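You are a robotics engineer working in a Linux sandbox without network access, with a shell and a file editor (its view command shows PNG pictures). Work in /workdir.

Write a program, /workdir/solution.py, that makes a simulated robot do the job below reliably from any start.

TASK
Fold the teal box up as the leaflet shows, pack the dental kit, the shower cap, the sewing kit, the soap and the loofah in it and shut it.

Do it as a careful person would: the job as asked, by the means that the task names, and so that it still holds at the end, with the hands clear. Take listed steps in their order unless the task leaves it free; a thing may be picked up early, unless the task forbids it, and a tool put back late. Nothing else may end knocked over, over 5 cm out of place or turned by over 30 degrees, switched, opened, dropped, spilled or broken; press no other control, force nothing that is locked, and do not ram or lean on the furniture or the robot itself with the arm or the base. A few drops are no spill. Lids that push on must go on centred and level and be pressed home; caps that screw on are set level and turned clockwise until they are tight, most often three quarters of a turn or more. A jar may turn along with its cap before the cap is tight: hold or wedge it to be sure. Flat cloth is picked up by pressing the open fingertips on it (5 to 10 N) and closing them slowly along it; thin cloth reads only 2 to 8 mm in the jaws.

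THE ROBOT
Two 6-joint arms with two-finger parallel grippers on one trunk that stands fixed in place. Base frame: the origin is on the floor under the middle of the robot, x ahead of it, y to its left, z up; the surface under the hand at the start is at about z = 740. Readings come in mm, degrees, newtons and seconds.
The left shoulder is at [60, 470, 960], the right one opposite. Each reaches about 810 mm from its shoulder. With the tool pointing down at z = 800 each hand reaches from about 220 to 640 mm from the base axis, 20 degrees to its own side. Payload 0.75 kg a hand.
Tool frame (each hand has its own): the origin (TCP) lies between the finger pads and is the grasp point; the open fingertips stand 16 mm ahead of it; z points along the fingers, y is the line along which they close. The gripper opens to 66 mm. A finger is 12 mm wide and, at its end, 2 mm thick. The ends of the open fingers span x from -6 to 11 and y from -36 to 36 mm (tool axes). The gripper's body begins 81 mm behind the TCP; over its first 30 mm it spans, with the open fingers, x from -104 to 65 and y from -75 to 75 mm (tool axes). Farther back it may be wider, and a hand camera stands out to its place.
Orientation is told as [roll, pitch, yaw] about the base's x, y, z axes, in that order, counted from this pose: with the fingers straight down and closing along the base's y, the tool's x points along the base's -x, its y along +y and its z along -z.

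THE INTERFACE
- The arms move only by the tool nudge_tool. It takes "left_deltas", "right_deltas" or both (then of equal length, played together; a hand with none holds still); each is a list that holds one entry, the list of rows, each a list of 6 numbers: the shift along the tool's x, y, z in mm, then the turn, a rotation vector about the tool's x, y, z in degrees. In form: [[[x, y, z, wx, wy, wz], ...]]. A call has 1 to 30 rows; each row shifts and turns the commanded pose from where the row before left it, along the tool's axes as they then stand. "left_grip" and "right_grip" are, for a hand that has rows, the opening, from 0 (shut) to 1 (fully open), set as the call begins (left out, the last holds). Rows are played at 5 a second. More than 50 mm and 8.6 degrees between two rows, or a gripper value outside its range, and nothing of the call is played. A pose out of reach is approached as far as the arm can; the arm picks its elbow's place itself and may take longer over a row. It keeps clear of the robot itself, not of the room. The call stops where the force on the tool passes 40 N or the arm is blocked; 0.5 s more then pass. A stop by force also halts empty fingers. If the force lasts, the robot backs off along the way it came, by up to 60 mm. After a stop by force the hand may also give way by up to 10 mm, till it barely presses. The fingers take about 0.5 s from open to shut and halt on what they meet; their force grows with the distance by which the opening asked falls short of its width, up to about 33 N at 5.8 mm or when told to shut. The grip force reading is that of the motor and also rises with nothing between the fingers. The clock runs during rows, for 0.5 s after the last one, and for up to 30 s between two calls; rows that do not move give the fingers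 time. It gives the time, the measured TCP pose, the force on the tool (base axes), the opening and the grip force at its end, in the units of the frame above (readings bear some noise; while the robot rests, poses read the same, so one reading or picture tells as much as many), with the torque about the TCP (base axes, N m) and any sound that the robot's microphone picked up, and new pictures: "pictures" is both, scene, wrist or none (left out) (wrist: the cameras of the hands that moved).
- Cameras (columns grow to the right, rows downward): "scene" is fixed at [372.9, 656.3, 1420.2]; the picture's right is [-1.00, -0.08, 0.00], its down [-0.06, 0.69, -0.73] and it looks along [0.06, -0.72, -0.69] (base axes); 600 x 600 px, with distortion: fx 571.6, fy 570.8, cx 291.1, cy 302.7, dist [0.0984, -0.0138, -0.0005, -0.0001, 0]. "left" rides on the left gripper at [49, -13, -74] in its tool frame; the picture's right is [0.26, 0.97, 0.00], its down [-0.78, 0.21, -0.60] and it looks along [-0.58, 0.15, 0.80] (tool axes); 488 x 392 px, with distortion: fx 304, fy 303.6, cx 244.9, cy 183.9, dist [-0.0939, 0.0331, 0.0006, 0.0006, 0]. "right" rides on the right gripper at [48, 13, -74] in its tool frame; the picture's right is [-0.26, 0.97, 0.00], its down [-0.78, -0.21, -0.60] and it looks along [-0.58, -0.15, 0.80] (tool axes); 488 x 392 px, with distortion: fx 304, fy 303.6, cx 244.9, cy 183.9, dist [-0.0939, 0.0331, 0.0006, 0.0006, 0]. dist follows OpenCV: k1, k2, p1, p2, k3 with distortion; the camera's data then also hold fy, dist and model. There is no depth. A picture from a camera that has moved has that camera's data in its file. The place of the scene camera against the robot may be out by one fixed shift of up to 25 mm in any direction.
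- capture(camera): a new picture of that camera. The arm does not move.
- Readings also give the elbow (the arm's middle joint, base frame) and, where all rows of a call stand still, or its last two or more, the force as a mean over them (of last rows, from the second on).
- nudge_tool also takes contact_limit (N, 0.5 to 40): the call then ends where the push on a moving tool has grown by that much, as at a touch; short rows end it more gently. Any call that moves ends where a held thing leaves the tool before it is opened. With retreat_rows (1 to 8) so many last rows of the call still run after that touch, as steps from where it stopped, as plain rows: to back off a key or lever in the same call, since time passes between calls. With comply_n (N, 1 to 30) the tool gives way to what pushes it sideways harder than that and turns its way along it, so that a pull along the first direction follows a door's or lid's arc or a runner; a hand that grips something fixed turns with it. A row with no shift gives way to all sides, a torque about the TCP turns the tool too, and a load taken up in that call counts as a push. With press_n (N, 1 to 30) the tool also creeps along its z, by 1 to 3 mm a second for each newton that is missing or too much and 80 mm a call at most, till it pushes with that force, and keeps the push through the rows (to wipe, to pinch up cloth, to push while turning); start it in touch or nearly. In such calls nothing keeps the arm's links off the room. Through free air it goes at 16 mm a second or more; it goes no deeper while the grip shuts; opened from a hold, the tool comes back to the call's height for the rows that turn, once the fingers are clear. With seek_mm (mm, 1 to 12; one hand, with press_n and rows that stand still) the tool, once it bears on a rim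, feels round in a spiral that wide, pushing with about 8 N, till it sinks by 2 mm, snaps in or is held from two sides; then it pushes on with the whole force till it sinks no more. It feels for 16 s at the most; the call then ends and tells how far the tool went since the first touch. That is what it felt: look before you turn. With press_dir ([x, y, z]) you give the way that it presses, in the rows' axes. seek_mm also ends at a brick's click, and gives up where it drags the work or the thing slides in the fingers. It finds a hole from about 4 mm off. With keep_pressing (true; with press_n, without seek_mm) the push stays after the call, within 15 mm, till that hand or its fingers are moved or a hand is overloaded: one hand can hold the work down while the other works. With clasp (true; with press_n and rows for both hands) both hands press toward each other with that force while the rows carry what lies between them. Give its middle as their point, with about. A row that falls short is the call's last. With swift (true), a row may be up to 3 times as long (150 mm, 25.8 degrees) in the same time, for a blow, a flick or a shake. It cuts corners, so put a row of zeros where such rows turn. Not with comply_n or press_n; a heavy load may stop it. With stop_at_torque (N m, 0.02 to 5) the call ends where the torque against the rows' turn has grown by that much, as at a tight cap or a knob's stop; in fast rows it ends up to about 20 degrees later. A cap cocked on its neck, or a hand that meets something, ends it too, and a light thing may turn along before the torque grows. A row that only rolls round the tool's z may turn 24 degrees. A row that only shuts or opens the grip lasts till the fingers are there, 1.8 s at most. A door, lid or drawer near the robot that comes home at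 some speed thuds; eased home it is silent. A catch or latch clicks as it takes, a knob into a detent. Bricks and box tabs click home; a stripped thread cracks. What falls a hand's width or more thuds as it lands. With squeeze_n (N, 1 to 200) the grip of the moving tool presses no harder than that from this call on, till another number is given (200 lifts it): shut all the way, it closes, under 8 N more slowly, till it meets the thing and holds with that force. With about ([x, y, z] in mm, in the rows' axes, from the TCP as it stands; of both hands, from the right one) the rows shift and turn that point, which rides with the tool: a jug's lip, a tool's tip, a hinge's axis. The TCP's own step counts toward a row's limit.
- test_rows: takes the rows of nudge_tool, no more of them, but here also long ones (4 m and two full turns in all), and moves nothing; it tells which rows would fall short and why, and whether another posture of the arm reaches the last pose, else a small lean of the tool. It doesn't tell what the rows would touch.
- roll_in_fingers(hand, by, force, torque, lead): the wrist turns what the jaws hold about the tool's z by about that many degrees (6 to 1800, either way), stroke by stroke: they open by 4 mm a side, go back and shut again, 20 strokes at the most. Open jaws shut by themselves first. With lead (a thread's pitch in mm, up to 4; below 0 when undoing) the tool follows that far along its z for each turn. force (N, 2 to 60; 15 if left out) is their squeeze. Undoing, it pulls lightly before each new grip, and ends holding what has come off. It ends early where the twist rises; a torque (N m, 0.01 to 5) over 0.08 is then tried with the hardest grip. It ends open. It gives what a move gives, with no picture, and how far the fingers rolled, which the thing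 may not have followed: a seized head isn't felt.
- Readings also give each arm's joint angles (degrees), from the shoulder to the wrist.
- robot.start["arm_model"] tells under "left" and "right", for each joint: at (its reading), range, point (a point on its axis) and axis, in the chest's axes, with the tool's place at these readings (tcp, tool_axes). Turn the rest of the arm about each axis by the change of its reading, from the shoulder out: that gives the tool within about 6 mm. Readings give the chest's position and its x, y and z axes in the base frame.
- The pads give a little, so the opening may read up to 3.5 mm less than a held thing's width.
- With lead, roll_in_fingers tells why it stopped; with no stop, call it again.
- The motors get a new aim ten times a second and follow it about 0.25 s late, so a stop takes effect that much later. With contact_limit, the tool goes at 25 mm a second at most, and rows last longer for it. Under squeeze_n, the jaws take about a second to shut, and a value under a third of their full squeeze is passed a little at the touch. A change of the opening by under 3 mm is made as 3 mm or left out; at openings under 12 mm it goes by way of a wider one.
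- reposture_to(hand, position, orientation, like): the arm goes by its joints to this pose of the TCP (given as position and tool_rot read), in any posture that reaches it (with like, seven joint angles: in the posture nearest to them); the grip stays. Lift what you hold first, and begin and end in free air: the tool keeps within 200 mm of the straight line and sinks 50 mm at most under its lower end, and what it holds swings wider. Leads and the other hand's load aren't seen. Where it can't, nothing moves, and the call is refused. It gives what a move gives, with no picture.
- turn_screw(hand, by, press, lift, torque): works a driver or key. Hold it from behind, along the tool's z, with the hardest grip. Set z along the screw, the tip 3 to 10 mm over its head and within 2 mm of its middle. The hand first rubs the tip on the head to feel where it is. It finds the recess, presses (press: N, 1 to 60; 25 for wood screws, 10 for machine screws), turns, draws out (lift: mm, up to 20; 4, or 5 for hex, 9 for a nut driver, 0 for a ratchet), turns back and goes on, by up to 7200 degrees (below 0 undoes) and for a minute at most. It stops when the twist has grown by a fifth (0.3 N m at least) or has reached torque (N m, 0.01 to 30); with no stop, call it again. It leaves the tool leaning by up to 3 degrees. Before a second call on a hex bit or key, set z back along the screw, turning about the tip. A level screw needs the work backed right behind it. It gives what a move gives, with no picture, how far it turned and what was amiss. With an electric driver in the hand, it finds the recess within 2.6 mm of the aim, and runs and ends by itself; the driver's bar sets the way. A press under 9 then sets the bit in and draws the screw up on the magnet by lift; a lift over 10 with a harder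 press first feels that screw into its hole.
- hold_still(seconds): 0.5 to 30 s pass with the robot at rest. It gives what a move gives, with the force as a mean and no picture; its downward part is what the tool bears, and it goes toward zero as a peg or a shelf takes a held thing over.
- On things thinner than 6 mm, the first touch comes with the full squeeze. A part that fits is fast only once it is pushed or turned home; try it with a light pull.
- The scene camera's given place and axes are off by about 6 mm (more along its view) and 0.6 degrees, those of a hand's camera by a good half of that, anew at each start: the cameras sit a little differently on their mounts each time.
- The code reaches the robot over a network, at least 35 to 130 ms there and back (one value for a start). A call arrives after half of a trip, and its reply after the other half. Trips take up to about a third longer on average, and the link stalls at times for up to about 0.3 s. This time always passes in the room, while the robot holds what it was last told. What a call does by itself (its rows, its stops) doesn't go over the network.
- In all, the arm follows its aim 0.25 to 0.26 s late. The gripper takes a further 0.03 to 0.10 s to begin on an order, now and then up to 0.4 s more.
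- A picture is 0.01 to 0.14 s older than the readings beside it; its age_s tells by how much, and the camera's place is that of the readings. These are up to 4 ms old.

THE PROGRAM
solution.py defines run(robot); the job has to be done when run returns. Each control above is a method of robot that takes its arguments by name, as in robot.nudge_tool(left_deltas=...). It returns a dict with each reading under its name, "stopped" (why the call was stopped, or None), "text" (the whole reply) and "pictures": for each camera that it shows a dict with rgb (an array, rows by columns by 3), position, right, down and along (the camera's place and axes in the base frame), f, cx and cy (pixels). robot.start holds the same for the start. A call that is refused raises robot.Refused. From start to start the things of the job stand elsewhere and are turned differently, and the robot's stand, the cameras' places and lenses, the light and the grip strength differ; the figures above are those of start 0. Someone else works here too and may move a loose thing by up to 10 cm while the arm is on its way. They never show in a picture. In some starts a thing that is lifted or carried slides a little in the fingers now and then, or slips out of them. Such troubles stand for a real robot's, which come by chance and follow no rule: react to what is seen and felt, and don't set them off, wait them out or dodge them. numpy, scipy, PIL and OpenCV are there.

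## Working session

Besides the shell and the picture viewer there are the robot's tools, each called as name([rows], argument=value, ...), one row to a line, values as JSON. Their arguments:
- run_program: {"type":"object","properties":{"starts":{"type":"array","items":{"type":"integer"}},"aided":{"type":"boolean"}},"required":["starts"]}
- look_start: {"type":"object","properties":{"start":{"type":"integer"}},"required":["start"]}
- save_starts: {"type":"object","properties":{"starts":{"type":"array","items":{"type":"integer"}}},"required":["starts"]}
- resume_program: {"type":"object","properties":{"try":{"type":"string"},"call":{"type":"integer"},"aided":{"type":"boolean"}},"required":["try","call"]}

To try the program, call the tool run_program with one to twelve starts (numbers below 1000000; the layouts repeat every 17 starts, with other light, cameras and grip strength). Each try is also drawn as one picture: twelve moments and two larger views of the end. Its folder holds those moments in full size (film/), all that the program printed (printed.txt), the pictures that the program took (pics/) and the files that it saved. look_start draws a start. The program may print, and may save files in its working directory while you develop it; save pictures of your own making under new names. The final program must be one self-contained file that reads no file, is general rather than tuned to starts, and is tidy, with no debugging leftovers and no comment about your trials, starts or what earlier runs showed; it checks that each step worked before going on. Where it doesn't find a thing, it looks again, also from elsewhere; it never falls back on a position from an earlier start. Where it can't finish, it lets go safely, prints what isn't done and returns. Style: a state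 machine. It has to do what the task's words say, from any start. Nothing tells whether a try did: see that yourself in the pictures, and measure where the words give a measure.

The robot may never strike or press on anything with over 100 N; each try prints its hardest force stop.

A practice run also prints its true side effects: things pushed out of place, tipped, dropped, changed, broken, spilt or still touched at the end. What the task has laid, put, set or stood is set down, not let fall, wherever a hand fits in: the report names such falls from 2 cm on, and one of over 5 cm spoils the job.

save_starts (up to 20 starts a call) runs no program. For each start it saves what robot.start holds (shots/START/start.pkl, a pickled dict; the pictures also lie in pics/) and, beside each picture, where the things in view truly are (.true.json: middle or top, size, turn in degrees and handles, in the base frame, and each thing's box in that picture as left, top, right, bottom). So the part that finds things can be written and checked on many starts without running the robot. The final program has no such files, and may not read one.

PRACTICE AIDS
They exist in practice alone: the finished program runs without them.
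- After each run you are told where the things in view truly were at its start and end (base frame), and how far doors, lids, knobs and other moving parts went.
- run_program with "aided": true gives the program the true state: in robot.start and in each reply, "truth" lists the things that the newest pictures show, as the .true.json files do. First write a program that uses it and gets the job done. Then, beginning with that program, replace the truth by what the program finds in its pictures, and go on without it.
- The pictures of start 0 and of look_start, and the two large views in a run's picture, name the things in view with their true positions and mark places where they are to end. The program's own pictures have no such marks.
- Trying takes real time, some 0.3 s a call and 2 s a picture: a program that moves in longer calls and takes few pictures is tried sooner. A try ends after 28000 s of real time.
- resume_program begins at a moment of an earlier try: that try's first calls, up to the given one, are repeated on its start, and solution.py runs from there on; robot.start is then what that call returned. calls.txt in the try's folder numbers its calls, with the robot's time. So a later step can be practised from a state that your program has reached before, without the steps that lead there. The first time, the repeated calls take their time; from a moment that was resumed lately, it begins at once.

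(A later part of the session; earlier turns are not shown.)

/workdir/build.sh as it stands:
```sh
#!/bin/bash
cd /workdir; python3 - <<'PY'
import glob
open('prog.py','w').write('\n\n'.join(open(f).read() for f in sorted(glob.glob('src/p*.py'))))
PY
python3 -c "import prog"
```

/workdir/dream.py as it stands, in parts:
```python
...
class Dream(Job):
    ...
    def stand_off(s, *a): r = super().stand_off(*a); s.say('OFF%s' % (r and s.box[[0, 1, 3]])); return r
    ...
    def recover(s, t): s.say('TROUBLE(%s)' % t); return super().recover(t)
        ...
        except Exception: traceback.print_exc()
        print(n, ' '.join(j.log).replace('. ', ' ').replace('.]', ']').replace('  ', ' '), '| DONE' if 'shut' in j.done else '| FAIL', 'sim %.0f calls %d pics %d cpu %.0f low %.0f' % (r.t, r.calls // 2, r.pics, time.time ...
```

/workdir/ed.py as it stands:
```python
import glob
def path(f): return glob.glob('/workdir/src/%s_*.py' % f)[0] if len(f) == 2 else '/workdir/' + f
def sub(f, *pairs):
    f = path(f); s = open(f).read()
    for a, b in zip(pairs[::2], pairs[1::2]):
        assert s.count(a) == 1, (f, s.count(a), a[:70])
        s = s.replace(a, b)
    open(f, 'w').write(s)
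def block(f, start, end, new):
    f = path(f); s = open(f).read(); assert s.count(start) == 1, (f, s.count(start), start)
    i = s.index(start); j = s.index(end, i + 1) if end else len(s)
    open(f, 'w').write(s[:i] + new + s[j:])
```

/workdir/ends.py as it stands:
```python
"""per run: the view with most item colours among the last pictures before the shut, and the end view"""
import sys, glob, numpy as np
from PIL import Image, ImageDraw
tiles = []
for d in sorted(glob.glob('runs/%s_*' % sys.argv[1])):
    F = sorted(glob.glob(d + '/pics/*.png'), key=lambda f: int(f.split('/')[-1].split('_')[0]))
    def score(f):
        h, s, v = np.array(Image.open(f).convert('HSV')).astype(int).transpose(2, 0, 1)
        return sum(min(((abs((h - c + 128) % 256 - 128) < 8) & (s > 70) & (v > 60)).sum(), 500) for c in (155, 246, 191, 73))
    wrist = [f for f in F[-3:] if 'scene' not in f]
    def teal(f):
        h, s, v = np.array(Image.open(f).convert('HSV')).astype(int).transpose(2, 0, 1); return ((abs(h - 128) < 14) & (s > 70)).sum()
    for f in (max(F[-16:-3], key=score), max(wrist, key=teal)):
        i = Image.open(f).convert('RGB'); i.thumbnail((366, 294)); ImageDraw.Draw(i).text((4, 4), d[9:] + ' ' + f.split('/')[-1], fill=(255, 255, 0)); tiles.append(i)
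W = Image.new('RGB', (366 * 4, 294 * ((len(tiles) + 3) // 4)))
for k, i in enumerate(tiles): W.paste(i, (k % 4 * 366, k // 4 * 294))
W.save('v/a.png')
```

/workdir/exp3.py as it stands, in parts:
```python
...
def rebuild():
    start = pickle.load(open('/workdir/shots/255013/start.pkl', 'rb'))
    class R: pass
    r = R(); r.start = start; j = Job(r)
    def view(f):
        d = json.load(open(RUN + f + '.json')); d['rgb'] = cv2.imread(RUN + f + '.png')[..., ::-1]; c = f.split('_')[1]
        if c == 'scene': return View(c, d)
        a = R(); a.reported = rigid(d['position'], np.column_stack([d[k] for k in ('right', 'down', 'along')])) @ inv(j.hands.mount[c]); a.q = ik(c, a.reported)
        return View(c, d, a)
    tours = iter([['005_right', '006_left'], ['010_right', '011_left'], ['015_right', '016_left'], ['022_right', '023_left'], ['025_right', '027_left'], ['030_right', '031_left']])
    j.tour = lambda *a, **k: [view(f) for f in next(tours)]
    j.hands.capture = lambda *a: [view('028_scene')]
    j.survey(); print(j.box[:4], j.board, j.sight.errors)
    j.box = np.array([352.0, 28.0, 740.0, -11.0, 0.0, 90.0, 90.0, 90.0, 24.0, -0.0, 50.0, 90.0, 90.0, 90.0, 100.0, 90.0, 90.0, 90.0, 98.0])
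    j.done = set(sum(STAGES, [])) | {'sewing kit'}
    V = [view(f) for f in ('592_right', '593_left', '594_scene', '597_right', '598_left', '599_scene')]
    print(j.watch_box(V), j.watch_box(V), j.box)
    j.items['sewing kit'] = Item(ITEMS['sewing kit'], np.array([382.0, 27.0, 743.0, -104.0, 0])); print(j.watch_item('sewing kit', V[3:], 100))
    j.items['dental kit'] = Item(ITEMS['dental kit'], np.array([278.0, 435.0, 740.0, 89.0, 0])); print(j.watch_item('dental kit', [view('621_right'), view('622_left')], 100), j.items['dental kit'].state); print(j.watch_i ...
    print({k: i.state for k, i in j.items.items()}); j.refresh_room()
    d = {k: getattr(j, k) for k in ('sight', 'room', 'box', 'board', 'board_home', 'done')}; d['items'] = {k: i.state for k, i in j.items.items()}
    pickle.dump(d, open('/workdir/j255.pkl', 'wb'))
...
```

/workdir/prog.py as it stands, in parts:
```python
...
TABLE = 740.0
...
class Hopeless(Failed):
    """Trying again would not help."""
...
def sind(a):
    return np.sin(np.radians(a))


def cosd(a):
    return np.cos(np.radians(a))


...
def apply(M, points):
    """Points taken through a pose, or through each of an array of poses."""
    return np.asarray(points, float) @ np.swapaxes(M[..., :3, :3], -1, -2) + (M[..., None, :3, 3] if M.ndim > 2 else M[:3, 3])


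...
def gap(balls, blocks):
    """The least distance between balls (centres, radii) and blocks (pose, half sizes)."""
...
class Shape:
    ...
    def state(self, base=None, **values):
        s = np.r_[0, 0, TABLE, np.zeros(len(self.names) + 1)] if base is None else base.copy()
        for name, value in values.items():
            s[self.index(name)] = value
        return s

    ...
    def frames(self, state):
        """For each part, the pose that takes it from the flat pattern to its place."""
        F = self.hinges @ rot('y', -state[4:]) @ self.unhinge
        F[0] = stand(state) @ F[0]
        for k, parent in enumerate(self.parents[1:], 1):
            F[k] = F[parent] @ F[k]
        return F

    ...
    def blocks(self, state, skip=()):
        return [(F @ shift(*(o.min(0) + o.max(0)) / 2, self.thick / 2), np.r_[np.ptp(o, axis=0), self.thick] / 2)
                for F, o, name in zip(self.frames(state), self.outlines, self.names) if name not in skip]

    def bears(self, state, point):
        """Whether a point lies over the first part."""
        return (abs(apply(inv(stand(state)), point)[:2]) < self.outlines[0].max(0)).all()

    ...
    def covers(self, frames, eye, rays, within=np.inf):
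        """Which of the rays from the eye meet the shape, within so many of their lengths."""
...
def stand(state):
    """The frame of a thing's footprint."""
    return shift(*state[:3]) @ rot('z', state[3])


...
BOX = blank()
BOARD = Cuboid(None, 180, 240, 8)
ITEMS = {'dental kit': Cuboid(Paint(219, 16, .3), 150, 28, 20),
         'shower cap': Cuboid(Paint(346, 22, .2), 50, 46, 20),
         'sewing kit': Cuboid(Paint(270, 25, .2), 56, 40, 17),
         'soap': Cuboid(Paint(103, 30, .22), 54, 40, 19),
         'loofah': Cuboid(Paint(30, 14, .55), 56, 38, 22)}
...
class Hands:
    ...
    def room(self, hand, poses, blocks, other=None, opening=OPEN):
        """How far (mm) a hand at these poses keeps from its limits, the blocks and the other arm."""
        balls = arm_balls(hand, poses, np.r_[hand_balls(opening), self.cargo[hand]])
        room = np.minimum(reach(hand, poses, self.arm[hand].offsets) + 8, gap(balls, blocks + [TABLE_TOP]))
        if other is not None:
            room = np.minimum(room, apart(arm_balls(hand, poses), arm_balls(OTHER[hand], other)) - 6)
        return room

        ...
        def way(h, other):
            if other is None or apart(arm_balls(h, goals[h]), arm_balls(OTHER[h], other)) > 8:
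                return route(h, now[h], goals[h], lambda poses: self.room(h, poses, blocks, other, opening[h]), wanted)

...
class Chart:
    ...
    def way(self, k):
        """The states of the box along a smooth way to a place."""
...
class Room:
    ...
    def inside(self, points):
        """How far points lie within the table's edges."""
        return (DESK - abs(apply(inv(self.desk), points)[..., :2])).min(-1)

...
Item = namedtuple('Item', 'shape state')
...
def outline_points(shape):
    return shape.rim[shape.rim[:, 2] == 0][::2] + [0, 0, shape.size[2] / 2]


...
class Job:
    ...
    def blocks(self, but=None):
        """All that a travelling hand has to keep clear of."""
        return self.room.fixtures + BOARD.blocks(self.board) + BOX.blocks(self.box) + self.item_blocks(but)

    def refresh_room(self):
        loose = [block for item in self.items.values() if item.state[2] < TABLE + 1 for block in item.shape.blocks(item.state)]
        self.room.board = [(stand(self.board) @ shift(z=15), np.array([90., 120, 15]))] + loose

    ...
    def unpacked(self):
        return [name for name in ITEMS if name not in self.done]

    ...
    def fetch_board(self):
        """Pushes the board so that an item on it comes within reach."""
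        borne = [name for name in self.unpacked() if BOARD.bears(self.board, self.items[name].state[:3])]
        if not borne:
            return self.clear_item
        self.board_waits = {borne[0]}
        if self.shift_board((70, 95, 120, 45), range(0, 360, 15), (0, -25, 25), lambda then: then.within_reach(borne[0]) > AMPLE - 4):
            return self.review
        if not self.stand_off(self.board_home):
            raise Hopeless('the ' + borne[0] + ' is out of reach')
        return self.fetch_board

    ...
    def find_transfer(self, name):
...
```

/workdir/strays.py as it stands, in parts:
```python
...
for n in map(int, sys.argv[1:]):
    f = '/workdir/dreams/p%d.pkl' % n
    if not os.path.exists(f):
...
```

View /workdir/v/a.png

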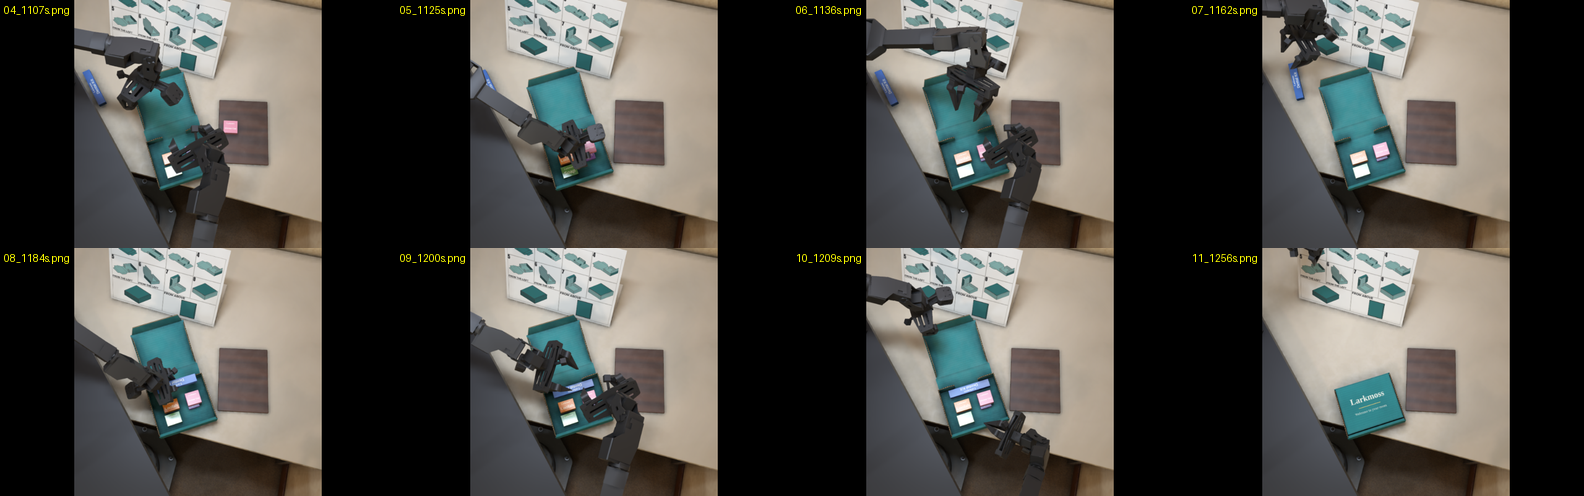

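```bash
cd /workdir && grep -n -A4 "^def offset" src/*.py; python3 - <<'E'
from ed import *
sub('p8', """        if not self.stand_off(self.board_home):
            raise Hopeless('the ' + borne[0]""", """        self.board_waits = waits
        if not self.stand_off(self.board_home):
            raise Hopeless('the ' + borne[0]""",
"        self.board_waits = {borne[0]}\n", "        waits, self.board_waits = self.board_waits, {borne[0]}\n")
E
./build.sh
cat > t2.py <<'E'
from dream import *
import io, contextlib
import __main__; __main__.Dream, __main__.Robot = Dream, Robot
def load(n):
    j = pickle.load(open('/workdir/dreams/p%d.pkl' % n, 'rb')); j.state = j.choose; j.log = []; j.tag = 't%d' % os.getpid(); j.rng = np.random.default_rng(n)
    j.items = {k: Item(ITEMS[k], s.state) for k, s in j.items.items()}; return j
def go(j, what):
    t = time.time()
    with contextlib.redirect_stdout(io.StringIO()):
        while j.state and (j.unpacked() or j.board_waits):
            try: j.state = j.state()
            except Exception as e: j.state = j.recover(e)
    print(what, ' '.join(j.log).replace('. ', ' ').replace('.]', ']').replace('  ', ' '), '| DONE' if j.state else '| FAIL', 'cpu %.0f' % (time.time() - t), flush=True)
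for n in map(int, sys.argv[1:]):
    if n in (7, 13):
        j = load(n); j.state = j.uncover; go(j, 'uncover %d' % n)
    rng = np.random.default_rng(n)
    for k in range(3):
        j = load(n)
        for _ in range(3000):
            name = ['dental kit', 'soap', 'shower cap'][k]; shape, st = j.items[name]
            base = st + rng.uniform() * (np.r_[j.box[:2], st[2:]] - st) if n != 13 or k else np.array([278, 435, 740, 89, 0.]); a = rng.uniform(0, 360)
            new = np.r_[base[:2] + rng.uniform(20, 110 + 50 * bool(k)) * np.array([cosd(a), sind(a)]), TABLE, base[3] + rng.uniform(-30, 30), 0]; P = apply(stand(new), outline_points(shape))
            if gap((P, 0), j.blocks(name)) > 2 and j.room.inside(new[:3]) > 20 and new[0] > 180 and not BOARD.bears(j.board, new[:3]) and not BOX.covers(BOX.frames(j.box), new[:3] + [0, 0, -3], np.array([[0, 0, 500.]])).any() and gap((P * [1, 1, 0] + [0, 0, 742], 0), j.blocks(name)) > 1:
                j.items[name] = Item(shape, new)
                if not j.find_transfer(name): j.refresh_room(); go(j, '%d %s %s:' % (n, name, new[[0, 1, 3]])); break
                j.items[name] = Item(shape, st); j.tries['x'] += 1
                if j.tries['x'] > 40: print(n, name, 'no hard place in 40', flush=True); break
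E
export OMP_NUM_THREADS=1 OPENBLAS_NUM_THREADS=1
(python3 t2.py 13 10 12 0 > s1.log 2>&1 &) ; (python3 t2.py 7 2 5 14 > s2.log 2>&1 &) ; sleep 420; cat s1.log s2.log | cut -c1-330
```

```text
src/p2_shapes.py:104:def offset(first, second):
src/p2_shapes.py-105-    """About how far (mm) two states of a thing lie from one another."""
src/p2_shapes.py-106-    return norm((first - second)[[0, 1, 3]] * [1, 1, 2])
src/p2_shapes.py-107-
src/p2_shapes.py-108-
uncover 13 r> se:r24 board[ 13 119] push:r15 @[ 3 -62 -4] push:r15 @[ 4 10 -1] left11 r> =>[332 19 -23] de:l36~ de:l12 lo:r24 sh:l24 so:r12 | DONE cpu 35
13 dental kit [191. 373.  66.]: se:r24 board[ 13 119] push:r15 @[ -1 -58 -2] CLASP:l30 CLASP:r0 @[0 5 1] left5 lo:r24 sh:r48 so:r12 DISLODGE drag:l30 de:l38~ de:l12 | DONE cpu 20
13 soap [492.  20. -38.]: de:l48~ de:l12 se:r24 board[ 13 119] push:r15 @[ -1 -58 -2] CLASP:l30 CLASP:r0 @[0 5 1] left5 sh:l24 lo:r24 r> =>[330 42 -9] so:l12~ so:l0 | DONE cpu 28
13 shower cap [510.  10. -51.]: TROUBLE(the dental kit is not between the jaws) se:r24 board[ 13 119] push:r15 @[ 3 -62 -4] CLASP:l30 CLASP:r0 @[ 0 -2 1] left2 de:l36~ de:l12 lo:r24 so:r12 r> =>[332 19 -17] sh:r24 | DONE cpu 27
10 dental kit no hard place in 40
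10 soap [461.  68.  52.]: lo:r36 sh:r12 se:r48~ se:r24 l> l> =>[ 298 149 -179] de:r36~ de:r24 so:l0 | DONE cpu 33
10 shower cap [462.  52.  31.]: lo:r36 so:r12 se:r48~ se:r12 l> =>[329 179 -24] de:r36~ de:l12 sh:l0 | DONE cpu 33
12 dental kit no hard place in 40
12 soap [719. 169. 148.]: de:l24 sh:l48 lo:l24 se:l12~ se:l12 DISLODGE l> OFF[341 198 15] DISLODGE OFFFalse TROUBLE(the soap is out of reach) | FAIL cpu 23
12 shower cap [738.  25. 145.]: de:l24 lo:l24 se:l12 DISLODGE board[-61 -35] CLASP:l42 CLASP:r15 @[-54 -36  0] left4 so:l48~ so:l12 board[54 36] CLASP:l42 CLASP:r15 @[-5 -0 2] left3 DISLODGE OFFFalse TROUBLE(the shower cap is out of reach) | FAIL cpu 21
0 dental kit [ 232. -226.   81.]: sh:r24 se:r36 so:r24 lo:r12 l> =>[347 50 206] de:r38~ de:r12 | DONE cpu 31
0 soap [ 263. -157.   83.]: de:r12 sh:r12 se:r24 lo:r24 l> =>[331 50 224] so:l24 | DONE cpu 28
0 shower cap [ 213. -178.   83.]: de:r12 se:r12 so:r24 lo:r24 l> =>[347  2 206] sh:r24 | DONE cpu 27
uncover 7 r> de:r12 sh:r0 se:r0 so:r0 lo:r0 | DONE cpu 22
7 dental kit [ 347. -183.  122.]: sh:r0 se:r0 so:r0 lo:r0 r> =>[459 -45 46] de:r12 | DONE cpu 31
7 soap [591. -68. 100.]: de:r12 sh:r0 se:r0 lo:r0 r> =>[347 19 -8] so:r36~ so:r0 | DONE cpu 33
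7 shower cap no hard place in 40
2 dental kit [503. 105. -29.]: se:r24 sh:r12 so:r12 lo:r0 l> =>[308 32 -1] de:l12 | DONE cpu 26
2 soap [198.  90.   4.]: de:l36~ de:l24 se:r24 sh:r12 lo:r0 l> =>[404 192 29] so:l24 | DONE cpu 25
2 shower cap [488.  99. -38.]: de:l36~ de:l12 se:r24 so:r0 lo:r0 l> =>[308 48 -1] sh:l0 | DONE cpu 27
5 dental kit [ 675. -173. -120.]: sh:r36 de:r48~ de:r24 lo:r12 se:r0 l> =>[347 125 308] so:l24 | DONE cpu 26
5 soap [ 632.   71. -126.]: de:r24 sh:r36 lo:r12 se:r0 l> =>[331 109 332] so:l36 | DONE cpu 23
5 shower cap [ 612.   52. -116.]: de:r24 lo:r12 se:r0 l> =>[331 109 332] sh:l36 so:l24 | DONE cpu 25
14 dental kit [651.  41.  -7.]: se:r24 board[-11 120] LOW8 CLASP:l30 CLASP:r0 @[ 3 -4 -3] left5 sh:r24 de:l36~ de:l24 lo:r12 so:r12 | DONE cpu 17
14 soap no hard place in 40
14 shower cap [478.  43. -45.]: se:r24 board[-11 120] LOW8 CLASP:l30 CLASP:r0 @[ 3 -4 -3] left5 de:l24 sh:l12 lo:r12 so:r0 | DONE cpu 14
```

```bash
cd /workdir && diff good103.py prog.py; cp prog.py solution.py; python3 -c "print([(s, s%17) for s in (200,199,197,201,193,195,196,203)])"
```

```text
1525a1526,1529
>     def drag(self, spots, states, blocks):
>         """The path for a hand that presses on one of the spots on top of a thing and takes it through these states."""
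>         return self.slide(spots, shift(*(np.array(states) - states[0]).T[:3]), blocks, lambda poses: 99 * (slippery(poses) | snagging(poses)))
> 
1979c1983
<                 drag = self.room.slide(spots, shift(*(np.array(way) - way[0]).T[:3]), self.room.board, lambda P: 99 * (slippery(P) | snagging(P)))
---
>                 drag = self.room.drag(spots, way, self.room.board)
1999,2001c2003,2007
<         name = self.unpacked()[0]
<         self.board_waits = {name}
<         if self.shift_board((70, 95, 120, 45), range(0, 360, 15), (0, -25, 25), lambda then: then.within_reach(name) > AMPLE - 4):
---
>         borne = [name for name in self.unpacked() if BOARD.bears(self.board, self.items[name].state[:3])]
>         if not borne:
>             return self.clear_item
>         waits, self.board_waits = self.board_waits, {borne[0]}
>         if self.shift_board((70, 95, 120, 45), range(0, 360, 15), (0, -25, 25), lambda then: then.within_reach(borne[0]) > AMPLE - 4):
2003,2004c2009,2011
<         if not self.stand_off():
<             raise Hopeless('the ' + name + ' is out of reach')
---
>         self.board_waits = waits
>         if not self.stand_off(self.board_home):
>             raise Hopeless('the ' + borne[0] + ' is out of reach')
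2006a2014,2020
>     def clear_item(self):
>         """Takes the box away from an item on the table that no hand gets at."""
>         name = self.unpacked()[0]
>         if not self.stand_off(self.items[name].state):
>             raise Hopeless('the ' + name + ' is out of reach')
>         return self.choose
> 
2013c2027
<         elif not self.stand_off() and not self.shift_board((40, 70, 100), range(0, 360, 15), (self.board_home[3] - self.board[3], 0)):
---
>         elif not self.stand_off(self.board_home) and not self.shift_board((40, 70, 100), range(0, 360, 15), (self.board_home[3] - self.board[3], 0)):
2017,2018c2031,2032
<     def stand_off(self):
<         """Takes the box farther from the board's home; tells whether that could be done."""
---
>     def stand_off(self, place):
>         """Takes the box farther from a place; tells whether that could be done."""
2020c2034
<         far = np.minimum(norm((apply(places_of(chart.rows), rim) - self.board_home[:3])[..., :2]).min(1), 260)
---
>         far = np.minimum(norm((apply(places_of(chart.rows), rim) - place[:3])[..., :2]).min(1), 260)
2138c2152
<         """Pushes an item so that it, or one beside it, can be taken more easily; one that is in the box may stay as it is."""
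---
>         """Slides an item so that it, or one beside it, can be taken more easily; one that is in the box may stay as it is."""
2139a2154,2157
>         for name in self.unpacked():
>             self.seek(name)
>         if self.next_item():
>             return self.pack
2141c2159
<         for distance, name, swerve, side in itertools.product((35, 60, 85), self.unpacked(), (0, -20, 20), range(0, 360, 90)):
---
>         for dragged, distance, name, swerve, side in itertools.product((False, True), (35, 60, 85), self.unpacked(), (0, -20, 20), range(0, 360, 90)):
2144,2145c2162,2170
<             way = state + np.linspace(5, distance, 6)[:, None] * [cosd(heading), sind(heading), 0, 0, 0]
<             swept = np.concatenate([apply(stand(s), outline_points(shape)) for s in way])
---
>             way = state + np.linspace(0, distance, 7)[:, None] * [cosd(heading), sind(heading), 0, 0, 0]
>             swept = np.concatenate([apply(stand(s), outline_points(shape)) for s in way[1:]])
>             if self.floor_at(way[-1, :3], name) != state[2] or self.room.inside(way[-1, :3]) < 25 or gap((swept, 0), blocks) <= 0:
>                 continue
>             if dragged:
>                 tops = apply(stand(state), grid((0, -.3, .3) if is_long(shape) else [0], [0], [1]) * shape.size)
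>                 push = state[2] == TABLE and self.room.drag(tops, way, blocks)
>             else:
>                 push = self.room.shove(shape, state, heading, distance, blocks, height=8)
2148,2149d2172
<             push = (self.floor_at(way[-1, :3], name) == state[2] and self.room.inside(swept).min() > 10 and gap((swept, 0), blocks) > 0
<                     and self.room.shove(shape, state, heading, distance, blocks, height=8))
2151c2174
<                 self.slide_along(push, 0, 0)
---
>                 self.slide_along(push, 8 * dragged, 2.5 * dragged)
[(200, 13), (199, 12), (197, 10), (201, 14), (193, 6), (195, 8), (196, 9), (203, 16)]
```

```bash
cd /workdir && python3 - <<'E'
from ed import *
sub('p8', "self.room.inside(way[-1, :3]) < 25", "self.room.inside(way[-1, :3]) < 40")
E
./build.sh && cp prog.py solution.py && cp prog.py cand110.py && rm -rf src_110 && cp -r src src_110; pgrep -fa 'dream|t2.py|strays' ; echo ok
```

```text
ok
```

run_program(starts=[200,199,197,201,193,195,196,203])

```text
start 200: the program ran to its end; ended at 1146 s after 671 calls; force stops 1, the hardest at 42 N; side effects: none; picture: runs/110_start200/film.png
truly, at the start (base frame, mm): teal box middle [307.0, 138.0, 741.0], turned 56.0 degrees; dental kit middle [643.0, 69.0, 758.0], turned -32.0 degrees; teal box inside top [306.0, 139.0, 743.0], turned 56.0 degrees; shower cap middle [559.0, 25.0, 758.0], turned -32.0 degrees; sewing kit middle [640.0, -26.0, 756.0], turned -32.0 degrees; soap middle [512.0, -49.0, 757.0], turned -32.0 degrees; loofah middle [594.0, -100.0, 759.0], turned -32.0 degrees; teal box front wall middle [400.0, 75.0, 741.0], turned to -0.0 degrees (shut 90.0, open 0.0); teal box right side middle [379.0, 243.0, 741.0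], turned to 0.0 degrees (shut 90.0, open 0.0); teal box back wall middle [214.0, 201.0, 741.0], turned to -0.0 degrees (shut 90.0, open 0.0); teal box wall top middle [424.0, 59.0, 741.0], turned to -0.0 degrees (shut 90.0, open 0.0); teal box left front ear middle [329.0, -30.0, 741.0], turned to -0.0 degrees (shut 90.0, open 0.0); teal box left side middle [236.0, 33.0, 741.0], turned to 0.0 degrees (shut 90.0, open 0.0); teal box right front ear middle [472.0, 180.0, 741.0], turned to -0.0 degrees (shut 90.0, open 0.0); teal box inner wall middle [448.0, 43.0, 741.0], turned to -0.0 degrees (shut 90.0, open 0.0); teal box right back ear middle [286.0, 306.0, 741.0], turned to 0.0 degrees (shut 90.0, open 0.0)
truly, at the end (base frame, mm): welcome box leaflet middle [544.0, 447.0, 873.0], turned -48.0 degrees
truly, parts that move: teal box front wall turns from 90 (shut) to 0 (open) degrees: -0 at the start, -1.6 to 90.6 on the way, 89.5 at the end; teal box right side turns from 90 (shut) to 0 (open) degrees: 0 at the start, 0 to 161.2 on the way, 89.8 at the end; teal box back wall turns from 90 (shut) to 0 (open) degrees: -0 at the start, -1.5 to 91.3 on the way, 87.7 at the end; teal box wall top turns from 90 (shut) to 0 (open) degrees: -0 at the start, -0.2 to 132 on the way, 95 at the end; teal box left front ear turns from 90 (shut) to 0 (open) degrees: -0 at the start, -78.6 to 158.1 on the way, 89.6 at the end; teal box left side turns from 90 (shut) to 0 (open) degrees: 0 at the start, 0 to 161.1 on the way, 89.8 at the end; teal box right front ear turns from 90 (shut) to 0 (open) degrees: -0 at the start, -78.6 to 159.4 on the way, 89.6 at the end; teal box inner wall turns from 90 (shut) to 0 (open) degrees: -0 at the start, -0 to 104.5 on the way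, 84.1 at the end
The box is folded, packed and shut.

start 199: the program ran to its end; ended at 1328 s after 767 calls; force stops 1, the hardest at 48 N; side effects: none; picture: runs/110_start199/film.png
truly, at the start (base frame, mm): teal box middle [296.0, 210.0, 741.0], turned 80.0 degrees; dental kit middle [514.0, -6.0, 758.0], turned 133.0 degrees; teal box inside top [294.0, 211.0, 743.0], turned 80.0 degrees; shower cap middle [607.0, 14.0, 758.0], turned 133.0 degrees; sewing kit middle [541.0, 85.0, 756.0], turned 133.0 degrees; soap middle [671.0, 75.0, 757.0], turned 133.0 degrees; loofah middle [606.0, 145.0, 759.0], turned 133.0 degrees; teal box right front ear middle [429.0, 316.0, 741.0], turned to -0.0 degrees (shut 90.0, open 0.0); teal box right side middle [318.0, 336.0, 741.0], turned to 0.0 degrees (shut 90.0, open 0.0); teal box front wall middle [407.0, 191.0, 741.0], turned to -0.0 degrees (shut 90.0, open 0.0); teal box wall top middle [435.0, 186.0, 741.0], turned to -0.0 degrees (shut 90.0, open 0.0); teal box inner wall middle [463.0, 181.0, 741.0], turned to -0.0 degrees (shut 90.0, open 0.0); teal box right back ear middle [208.0, 355.0, 741.0], turned to 0.0 degrees (shut 90.0, open 0.0); welcome box leaflet middle [629.0, 454.0, 873.0], turned -48.0 degrees; teal box back wall middle [185.0, 230.0, 741.0], turned to -0.0 degrees (shut 90.0, open 0.0); teal box left front ear middle [385.0, 66.0, 741.0], turned to -0.0 degrees (shut 90.0, open 0.0)
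truly, at the end (base frame, mm): teal box middle [350.0, 162.0, 742.0], turned -49.0 degrees; welcome box leaflet middle [629.0, 454.0, 873.0], turned -48.0 degrees; teal box back wall middle [417.0, 219.0, 767.0], turned to 87.6 degrees (shut 90.0, open 0.0); teal box left lid wing middle [291.0, 236.0, 772.0], turned to 96.7 degrees (shut 90.0, open 0.0); teal box left side middle [284.0, 239.0, 767.0], turned to 89.9 degrees (shut 90.0, open 0.0); teal box lid middle [356.0, 166.0, 792.0], turned to 93.0 degrees (shut 90.0, open 0.0); teal box wall top middle [287.0, 107.0, 792.0], turned to 94.9 degrees (shut 90.0, open 0.0); teal box lid flap middle [293.0, 113.0, 770.0], turned to 86.7 degrees (shut 90.0, open 0.0); teal box right lid wing middle [415.0, 92.0, 772.0], turned to 95.9 degrees (shut 90.0, open 0.0); teal box inner wall middle [290.0, 110.0, 767.0], turned to 84.3 degrees (shut 90.0, open 0.0); teal box front wall middle [284.0, 105.0, 767.0], turned to 89.5 degrees (shut 90.0, open 0.0); teal box right side middle [417.0, 85.0, 767.0], turned to 89.9 degrees (shut 90.0, open 0.0)
truly, parts that move: teal box right front ear turns from 90 (shut) to 0 (open) degrees: -0 at the start, -78.9 to 157.6 on the way, 89.6 at the end; teal box right side turns from 90 (shut) to 0 (open) degrees: 0 at the start, 0 to 161.5 on the way, 89.9 at the end; teal box front wall turns from 90 (shut) to 0 (open) degrees: -0 at the start, -1.3 to 90.6 on the way, 89.5 at the end; teal box wall top turns from 90 (shut) to 0 (open) degrees: -0 at the start, -0.1 to 127.1 on the way, 94.9 at the end; teal box inner wall turns from 90 (shut) to 0 (open) degrees: -0 at the start, -0 to 102.3 on the way, 84.3 at the end; teal box right back ear turns from 90 (shut) to 0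 (open) degrees: 0 at the start, -78.9 to 162.2 on the way, 89.8 at the end; teal box back wall turns from 90 (shut) to 0 (open) degrees: -0 at the start, -1.1 to 91.3 on the way, 87.6 at the end; teal box left front ear turns from 90 (shut) to 0 (open) degrees: -0 at the start, -75.8 to 156.4 on the way, 89.6 at the end
The box is folded, packed and shut.

start 197: the program ran to its end; ended at 1323 s after 757 calls; force stops 2, the hardest at 45 N; side effects: none; picture: runs/110_start197/film.png
truly, at the start (base frame, mm): teal box middle [301.0, 294.0, 741.0], turned 48.0 degrees; dental kit middle [532.0, 27.0, 758.0], turned 31.0 degrees; teal box inside top [300.0, 295.0, 743.0], turned 48.0 degrees; shower cap middle [532.0, -68.0, 758.0], turned 31.0 degrees; sewing kit middle [615.0, -19.0, 756.0], turned 31.0 degrees; soap middle [577.0, -144.0, 757.0], turned 31.0 degrees; loofah middle [659.0, -95.0, 759.0], turned 31.0 degrees; teal box front wall middle [385.0, 219.0, 741.0], turned to -0.0 degrees (shut 90.0, open 0.0); teal box wall top middle [407.0, 200.0, 741.0], turned to -0.0 degrees (shut 90.0, open 0.0); teal box inner wall middle [428.0, 182.0, 741.0], turned to -0.0 degrees (shut 90.0, open 0.0); teal box left front ear middle [301.0, 124.0, 741.0], turned to -0.0 degrees (shut 90.0, open 0.0); teal box left side middle [217.0, 199.0, 741.0], turned to 0.0 degrees (shut 90.0, open 0.0); teal box right front ear middle [469.0, 314.0, 741.0], turned to -0.0 degrees (shut 90.0, open 0.0); teal box right side middle [385.0, 389.0, 741.0], turned to 0.0 degrees (shut 90.0, open 0.0); teal box back wall middle [217.0, 368.0, 741.0], turned to -0.0 degrees (shut 90.0, open 0.0); teal box right back ear middle [302.0, 463.0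, 741.0], turned to 0.0 degrees (shut 90.0, open 0.0)
truly, at the end (base frame, mm): teal box middle [334.0, 117.0, 742.0], turned -129.0 degrees; teal box inside top [335.0, 116.0, 743.0], turned -129.0 degrees; welcome box leaflet middle [701.0, 474.0, 873.0], turned -29.0 degrees; teal box left side middle [398.0, 196.0, 767.0], turned to 89.8 degrees (shut 90.0, open 0.0); teal box left lid wing middle [397.0, 188.0, 770.0], turned to 97.1 degrees (shut 90.0, open 0.0); teal box wall top middle [269.0, 170.0, 792.0], turned to 94.9 degrees (shut 90.0, open 0.0); teal box front wall middle [267.0, 172.0, 767.0], turned to 89.5 degrees (shut 90.0, open 0.0); teal box inner wall middle [272.0, 168.0, 767.0], turned to 84.2 degrees (shut 90.0, open 0.0); teal box lid flap middle [276.0, 165.0, 765.0], turned to 85.3 degrees (shut 90.0, open 0.0); teal box lid middle [340.0, 113.0, 789.0], turned to 94.4 degrees (shut 90.0, open 0.0)
truly, parts that move: teal box front wall turns from 90 (shut) to 0 (open) degrees: -0 at the start, -0 to 90.5 on the way, 89.5 at the end; teal box wall top turns from 90 (shut) to 0 (open) degrees: -0 at the start, -0 to 123.2 on the way, 94.9 at the end; teal box inner wall turns from 90 (shut) to 0 (open) degrees: -0 at the start, -0 to 109.1 on the way, 84.2 at the end; teal box left front ear turns from 90 (shut) to 0 (open) degrees: -0 at the start, -40.7 to 163.4 on the way, 89.6 at the end; teal box left side turns from 90 (shut) to 0 (open) degrees: 0 at the start, 0 to 152.5 on the way, 89.8 at the end; teal box right front ear turns from 90 (shut) to 0 (open) degrees: -0 at the start, -29.6 to 159 on the way, 89.6 at the end; teal box right side turns from 90 (shut) to 0 (open) degrees: 0 at the start, 0 to 147.7 on the way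, 90 at the end; teal box back wall turns from 90 (shut) to 0 (open) degrees: -0 at the start, -2.2 to 90.7 on the way, 87.7 at the end
The box is folded, packed and shut.

start 201: the program ran to its end; ended at 2030 s after 1232 calls; force stops 51, the hardest at 47 N; side effects: none; picture: runs/110_start201/film.png
truly, at the start (base frame, mm): teal box middle [302.0, 229.0, 741.0], turned 54.0 degrees; dental kit middle [576.0, 74.0, 758.0], turned -19.0 degrees; teal box inside top [300.0, 230.0, 743.0], turned 54.0 degrees; shower cap middle [504.0, 12.0, 758.0], turned -19.0 degrees; sewing kit middle [595.0, -19.0, 756.0], turned -19.0 degrees; soap middle [475.0, -71.0, 757.0], turned -19.0 degrees; loofah middle [566.0, -102.0, 759.0], turned -19.0 degrees; teal box right side middle [376.0, 332.0, 741.0], turned to 0.0 degrees (shut 90.0, open 0.0); teal box front wall middle [393.0, 163.0, 741.0], turned to -0.0 degrees (shut 90.0, open 0.0); teal box right front ear middle [467.0, 266.0, 741.0], turned to -0.0 degrees (shut 90.0, open 0.0); teal box wall top middle [416.0, 146.0, 741.0], turned to -0.0 degrees (shut 90.0, open 0.0); teal box back wall middle [211.0, 295.0, 741.0], turned to -0.0 degrees (shut 90.0, open 0.0); teal box right back ear middle [286.0, 397.0, 741.0], turned to 0.0 degrees (shut 90.0, open 0.0); teal box inner wall middle [439.0, 130.0, 741.0], turned to -0.0 degrees (shut 90.0, open 0.0); teal box left side middle [227.0, 126.0, 741.0], turned to 0.0 degrees (shut 90.0, open 0.0); teal box left front ear middle [319.0, 60.0, 741.0], turned to -0.0 degrees (shut 90.0, open 0.0)
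truly, at the end (base frame, mm): teal box middle [321.0, 197.0, 742.0], turned -22.0 degrees; welcome box leaflet middle [624.0, 440.0, 873.0], turned -29.0 degrees; teal box back wall middle [353.0, 278.0, 767.0], turned to 87.6 degrees (shut 90.0, open 0.0); teal box lid middle [324.0, 203.0, 791.0], turned to 93.3 degrees (shut 90.0, open 0.0); teal box left lid wing middle [234.0, 235.0, 771.0], turned to 94.8 degrees (shut 90.0, open 0.0); teal box left side middle [227.0, 234.0, 767.0], turned to 89.9 degrees (shut 90.0, open 0.0); teal box right lid wing middle [411.0, 166.0, 771.0], turned to 96.0 degrees (shut 90.0, open 0.0); teal box right side middle [415.0, 159.0, 767.0], turned to 89.8 degrees (shut 90.0, open 0.0); teal box wall top middle [290.0, 119.0, 792.0], turned to 95.0 degrees (shut 90.0, open 0.0); teal box lid flap middle [293.0, 127.0, 769.0], turned to 86.4 degrees (shut 90.0, open 0.0)
truly, parts that move: teal box right side turns from 90 (shut) to 0 (open) degrees: 0 at the start, 0 to 161 on the way, 89.8 at the end; teal box front wall turns from 90 (shut) to 0 (open) degrees: -0 at the start, -0.3 to 90.5 on the way, 89.5 at the end; teal box right front ear turns from 90 (shut) to 0 (open) degrees: -0 at the start, -77.8 to 159.9 on the way, 89.6 at the end; teal box wall top turns from 90 (shut) to 0 (open) degrees: -0 at the start, -0.3 to 131.6 on the way, 95 at the end; teal box back wall turns from 90 (shut) to 0 (open) degrees: -0 at the start, -1.6 to 91.1 on the way, 87.6 at the end; teal box right back ear turns from 90 (shut) to 0 (open) degrees: 0 at the start, -77.8 to 157.6 on the way, 88 at the end; teal box inner wall turns from 90 (shut) to 0 (open) degrees: -0 at the start, -0 to 102.4 on the way, 84.2 at the end;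 teal box left side turns from 90 (shut) to 0 (open) degrees: 0 at the start, 0 to 160.7 on the way, 89.9 at the end
inner: stopped in row 1 (left hand): the force on the tool passed its limit at 40 N (the readings are from after the stop); the commanded pose is now the measured one
The box is folded, packed and shut.

start 193: the program ran to its end; ended at 1248 s after 727 calls; force stops 1, the hardest at 40 N; side effects: none; picture: runs/110_start193/film.png
truly, at the start (base frame, mm): teal box middle [290.0, 231.0, 741.0], turned 44.0 degrees; dental kit middle [444.0, -114.0, 758.0], turned 142.0 degrees; teal box inside top [288.0, 232.0, 743.0], turned 44.0 degrees; shower cap middle [532.0, -80.0, 758.0], turned 142.0 degrees; sewing kit middle [457.0, -20.0, 756.0], turned 142.0 degrees; soap middle [587.0, -11.0, 757.0], turned 142.0 degrees; loofah middle [511.0, 49.0, 759.0], turned 142.0 degrees; teal box right front ear middle [459.0, 239.0, 741.0], turned to -0.0 degrees (shut 90.0, open 0.0); teal box right side middle [381.0, 319.0, 741.0], turned to 0.0 degrees (shut 90.0, open 0.0); welcome box leaflet middle [571.0, 510.0, 873.0], turned -47.0 degrees; teal box right back ear middle [303.0, 399.0, 741.0], turned to 0.0 degrees (shut 90.0, open 0.0); teal box left front ear middle [277.0, 62.0, 741.0], turned to -0.0 degrees (shut 90.0, open 0.0); teal box front wall middle [368.0, 150.0, 741.0], turned to -0.0 degrees (shut 90.0, open 0.0); teal box wall top middle [388.0, 130.0, 741.0], turned to -0.0 degrees (shut 90.0, open 0.0); teal box inner wall middle [408.0, 109.0, 741.0], turned to -0.0 degrees (shut 90.0, open 0.0); teal box back wall middle [211.0, 311.0, 741.0], turned to -0.0 degrees (shut 90.0, open 0.0)
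truly, at the end (base frame, mm): teal box middle [350.0, 139.0, 742.0], turned -54.0 degrees; teal box inside top [351.0, 140.0, 743.0], turned -54.0 degrees; welcome box leaflet middle [571.0, 510.0, 873.0], turned -47.0 degrees; teal box left lid wing middle [297.0, 218.0, 771.0], turned to 96.7 degrees (shut 90.0, open 0.0); teal box left side middle [290.0, 221.0, 767.0], turned to 89.9 degrees (shut 90.0, open 0.0); teal box back wall middle [421.0, 191.0, 767.0], turned to 87.6 degrees (shut 90.0, open 0.0); teal box lid middle [356.0, 143.0, 790.0], turned to 93.8 degrees (shut 90.0, open 0.0); teal box wall top middle [283.0, 90.0, 792.0], turned to 95.0 degrees (shut 90.0, open 0.0)
truly, parts that move: teal box right front ear turns from 90 (shut) to 0 (open) degrees: -0 at the start, -77.9 to 159 on the way, 89.6 at the end; teal box right side turns from 90 (shut) to 0 (open) degrees: 0 at the start, 0 to 161.1 on the way, 89.8 at the end; teal box right back ear turns from 90 (shut) to 0 (open) degrees: 0 at the start, -77.9 to 162.8 on the way, 88.7 at the end; teal box left front ear turns from 90 (shut) to 0 (open) degrees: -0 at the start, -78.9 to 158.1 on the way, 89.6 at the end; teal box front wall turns from 90 (shut) to 0 (open) degrees: -0 at the start, -0 to 90.5 on the way, 89.5 at the end; teal box wall top turns from 90 (shut) to 0 (open) degrees: -0 at the start, -0 to 128.9 on the way, 95 at the end; teal box inner wall turns from 90 (shut) to 0 (open) degrees: -0 at the start, -0 to 109.2 on the way, 84.2 at the end; teal box back wall turns from 90 (shut) to 0 (open) degrees: -0 at the start, -0.9 to 91.3 on the way, 87.6 at the end
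The box is folded, packed and shut.

start 195: the program ran to its end; ended at 1418 s after 791 calls; force stops 4, the hardest at 44 N; side effects: none; picture: runs/110_start195/film.png
truly, at the start (base frame, mm): teal box middle [287.0, 174.0, 741.0], turned 38.0 degrees; dental kit middle [604.0, -9.0, 758.0], turned -54.0 degrees; teal box inside top [286.0, 175.0, 743.0], turned 38.0 degrees; shower cap middle [510.0, -18.0, 758.0], turned -54.0 degrees; sewing kit middle [566.0, -96.0, 756.0], turned -54.0 degrees; soap middle [438.0, -70.0, 757.0], turned -54.0 degrees; loofah middle [495.0, -148.0, 759.0], turned -54.0 degrees; teal box left front ear middle [256.0, 7.0, 741.0], turned to -0.0 degrees (shut 90.0, open 0.0); teal box inner wall middle [391.0, 41.0, 741.0], turned to -0.0 degrees (shut 90.0, open 0.0); teal box front wall middle [356.0, 86.0, 741.0], turned to -0.0 degrees (shut 90.0, open 0.0); teal box wall top middle [374.0, 63.0, 741.0], turned to -0.0 degrees (shut 90.0, open 0.0); teal box right side middle [387.0, 252.0, 741.0], turned to 0.0 degrees (shut 90.0, open 0.0); sundries board middle [530.0, -63.0, 744.0], turned -54.0 degrees; teal box right front ear middle [456.0, 164.0, 741.0], turned to -0.0 degrees (shut 90.0, open 0.0); teal box back wall middle [217.0, 262.0, 741.0], turned to -0.0 degrees (shut 90.0, open 0.0); teal box right back ear middle [317.0, 340.0, 741.0], turned to 0.0 degrees (shut 90.0, open 0.0)
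truly, at the end (base frame, mm): welcome box leaflet middle [591.0, 423.0, 873.0], turned -46.0 degrees; teal box back wall middle [395.0, 178.0, 767.0], turned to 87.6 degrees (shut 90.0, open 0.0); teal box left lid wing middle [270.0, 161.0, 771.0], turned to 96.8 degrees (shut 90.0, open 0.0); teal box left side middle [262.0, 161.0, 767.0], turned to 90.2 degrees (shut 90.0, open 0.0); teal box lid middle [350.0, 111.0, 791.0], turned to 93.6 degrees (shut 90.0, open 0.0)
truly, parts that move: teal box left front ear turns from 90 (shut) to 0 (open) degrees: -0 at the start, -76.8 to 162.6 on the way, 89.6 at the end; teal box inner wall turns from 90 (shut) to 0 (open) degrees: -0 at the start, -0 to 103.2 on the way, 84.3 at the end; teal box front wall turns from 90 (shut) to 0 (open) degrees: -0 at the start, -4.2 to 90.6 on the way, 89.5 at the end; teal box wall top turns from 90 (shut) to 0 (open) degrees: -0 at the start, -0.2 to 125.2 on the way, 94.9 at the end; teal box right side turns from 90 (shut) to 0 (open) degrees: 0 at the start, 0 to 147.3 on the way, 90 at the end; teal box right front ear turns from 90 (shut) to 0 (open) degrees: -0 at the start, -22.4 to 161.3 on the way, 89.6 at the end; teal box back wall turns from 90 (shut) to 0 (open) degrees: -0 at the start, -0.7 to 90.6 on the way, 87.6 at the end; teal box right back ear turns from 90 (shut) to 0 (open) degrees: 0 at the start, -22.5 to 163.7 on the way, 89.9 at the end
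The box is folded, packed and shut.

start 196: the program ran to its end; ended at 1526 s after 882 calls; force stops 6, the hardest at 44 N; side effects: none; picture: runs/110_start196/film.png
truly, at the start (base frame, mm): teal box middle [312.0, 274.0, 741.0], turned 55.0 degrees; dental kit middle [627.0, 40.0, 758.0], turned -68.0 degrees; teal box inside top [311.0, 275.0, 743.0], turned 55.0 degrees; shower cap middle [533.0, 54.0, 758.0], turned -68.0 degrees; sewing kit middle [569.0, -35.0, 756.0], turned -68.0 degrees; soap middle [451.0, 21.0, 757.0], turned -68.0 degrees; loofah middle [487.0, -68.0, 759.0], turned -68.0 degrees; teal box front wall middle [404.0, 209.0, 741.0], turned to -0.0 degrees (shut 90.0, open 0.0); teal box wall top middle [427.0, 192.0, 741.0], turned to -0.0 degrees (shut 90.0, open 0.0); teal box inner wall middle [451.0, 176.0, 741.0], turned to -0.0 degrees (shut 90.0, open 0.0); teal box left front ear middle [330.0, 106.0, 741.0], turned to -0.0 degrees (shut 90.0, open 0.0); teal box left side middle [239.0, 171.0, 741.0], turned to 0.0 degrees (shut 90.0, open 0.0); sundries board middle [542.0, 6.0, 744.0], turned -68.0 degrees; teal box right front ear middle [478.0, 312.0, 741.0], turned to -0.0 degrees (shut 90.0, open 0.0); teal box right side middle [386.0, 378.0, 741.0], turned to 0.0 degrees (shut 90.0, open 0.0); teal box back wall middle [221.0, 339.0, 741.0], turned to -0.0 degrees (shut 90.0, open 0.0)
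truly, at the end (base frame, mm): teal box middle [331.0, 158.0, 742.0], turned -44.0 degrees; welcome box leaflet middle [617.0, 402.0, 873.0], turned -38.0 degrees; teal box back wall middle [392.0, 221.0, 767.0], turned to 87.7 degrees (shut 90.0, open 0.0); teal box left lid wing middle [267.0, 227.0, 770.0], turned to 96.8 degrees (shut 90.0, open 0.0); teal box left side middle [259.0, 229.0, 767.0], turned to 90.4 degrees (shut 90.0, open 0.0); teal box lid middle [336.0, 163.0, 790.0], turned to 94.3 degrees (shut 90.0, open 0.0)
truly, parts that move: teal box front wall turns from 90 (shut) to 0 (open) degrees: -0 at the start, -0 to 90.6 on the way, 89.5 at the end; teal box wall top turns from 90 (shut) to 0 (open) degrees: -0 at the start, -0 to 131 on the way, 94.9 at the end; teal box inner wall turns from 90 (shut) to 0 (open) degrees: -0 at the start, -0 to 100.7 on the way, 84.2 at the end; teal box left front ear turns from 90 (shut) to 0 (open) degrees: -0 at the start, -76.9 to 157.7 on the way, 89.6 at the end; teal box left side turns from 90 (shut) to 0 (open) degrees: 0 at the start, 0 to 160.5 on the way, 90.4 at the end; teal box right front ear turns from 90 (shut) to 0 (open) degrees: -0 at the start, -28.4 to 159.7 on the way, 89.6 at the end; teal box right side turns from 90 (shut) to 0 (open) degrees: 0 at the start, 0 to 147.6 on the way, 89.8 at the end; teal box back wall turns from 90 (shut) to 0 (open) degrees: -0 at the start, -1 to 91.3 on the way, 87.7 at the end
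left_back_ear: the card is not between the jaws
The box is folded, packed and shut.

start 203: the program ran to its end; ended at 1209 s after 690 calls; force stops 1, the hardest at 46 N; side effects: none; picture: runs/110_start203/film.png
truly, at the start (base frame, mm): teal box middle [304.0, 206.0, 741.0], turned 80.0 degrees; dental kit middle [636.0, -20.0, 758.0], turned -68.0 degrees; teal box inside top [303.0, 206.0, 743.0], turned 80.0 degrees; shower cap middle [542.0, -7.0, 758.0], turned -68.0 degrees; sewing kit middle [579.0, -96.0, 756.0], turned -68.0 degrees; soap middle [461.0, -41.0, 757.0], turned -68.0 degrees; loofah middle [497.0, -130.0, 759.0], turned -68.0 degrees; teal box left side middle [282.0, 80.0, 741.0], turned to 0.0 degrees (shut 90.0, open 0.0); teal box left front ear middle [393.0, 61.0, 741.0], turned to -0.0 degrees (shut 90.0, open 0.0); teal box front wall middle [415.0, 186.0, 741.0], turned to -0.0 degrees (shut 90.0, open 0.0); teal box wall top middle [443.0, 181.0, 741.0], turned to -0.0 degrees (shut 90.0, open 0.0); teal box inner wall middle [471.0, 176.0, 741.0], turned to -0.0 degrees (shut 90.0, open 0.0); teal box left back ear middle [172.0, 100.0, 741.0], turned to 0.0 degrees (shut 90.0, open 0.0); teal box back wall middle [194.0, 225.0, 741.0], turned to -0.0 degrees (shut 90.0, open 0.0); teal box right side middle [327.0, 331.0, 741.0], turned to 0.0 degrees (shut 90.0, open 0.0); teal box right front ear middle [437.0, 311.0, 741.0], turned to -0.0 degrees (shut 90.0, open 0.0)
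truly, at the end (base frame, mm): teal box middle [323.0, 115.0, 742.0], turned -24.0 degrees; welcome box leaflet middle [449.0, 533.0, 873.0], turned -41.0 degrees; teal box back wall middle [358.0, 196.0, 767.0], turned to 87.6 degrees (shut 90.0, open 0.0); teal box lid middle [326.0, 122.0, 791.0], turned to 93.7 degrees (shut 90.0, open 0.0); teal box left lid wing middle [237.0, 157.0, 771.0], turned to 95.9 degrees (shut 90.0, open 0.0); teal box left side middle [230.0, 156.0, 767.0], turned to 89.8 degrees (shut 90.0, open 0.0)
truly, parts that move: teal box left side turns from 90 (shut) to 0 (open) degrees: 0 at the start, 0 to 160.8 on the way, 89.8 at the end; teal box left front ear turns from 90 (shut) to 0 (open) degrees: -0 at the start, -77.6 to 160.6 on the way, 89.6 at the end; teal box front wall turns from 90 (shut) to 0 (open) degrees: -0 at the start, -0 to 90.5 on the way, 89.5 at the end; teal box wall top turns from 90 (shut) to 0 (open) degrees: -0 at the start, -0 to 128.4 on the way, 94.9 at the end; teal box inner wall turns from 90 (shut) to 0 (open) degrees: -0 at the start, -0 to 106.6 on the way, 84.3 at the end; teal box left back ear turns from 90 (shut) to 0 (open) degrees: 0 at the start, -77.5 to 160.2 on the way, 89.5 at the end; teal box back wall turns from 90 (shut) to 0 (open) degrees: -0 at the start, -0.2 to 91.4 on the way, 87.6 at the end; teal box right side turns from 90 (shut) to 0 (open) degrees: 0 at the start, 0 to 161.2 on the way, 89.8 at the end
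The box is folded, packed and shut.
```

```bash
cd /workdir; cmp solution.py cand110.py && echo same; python3 ends.py 110
```

```text
same
```

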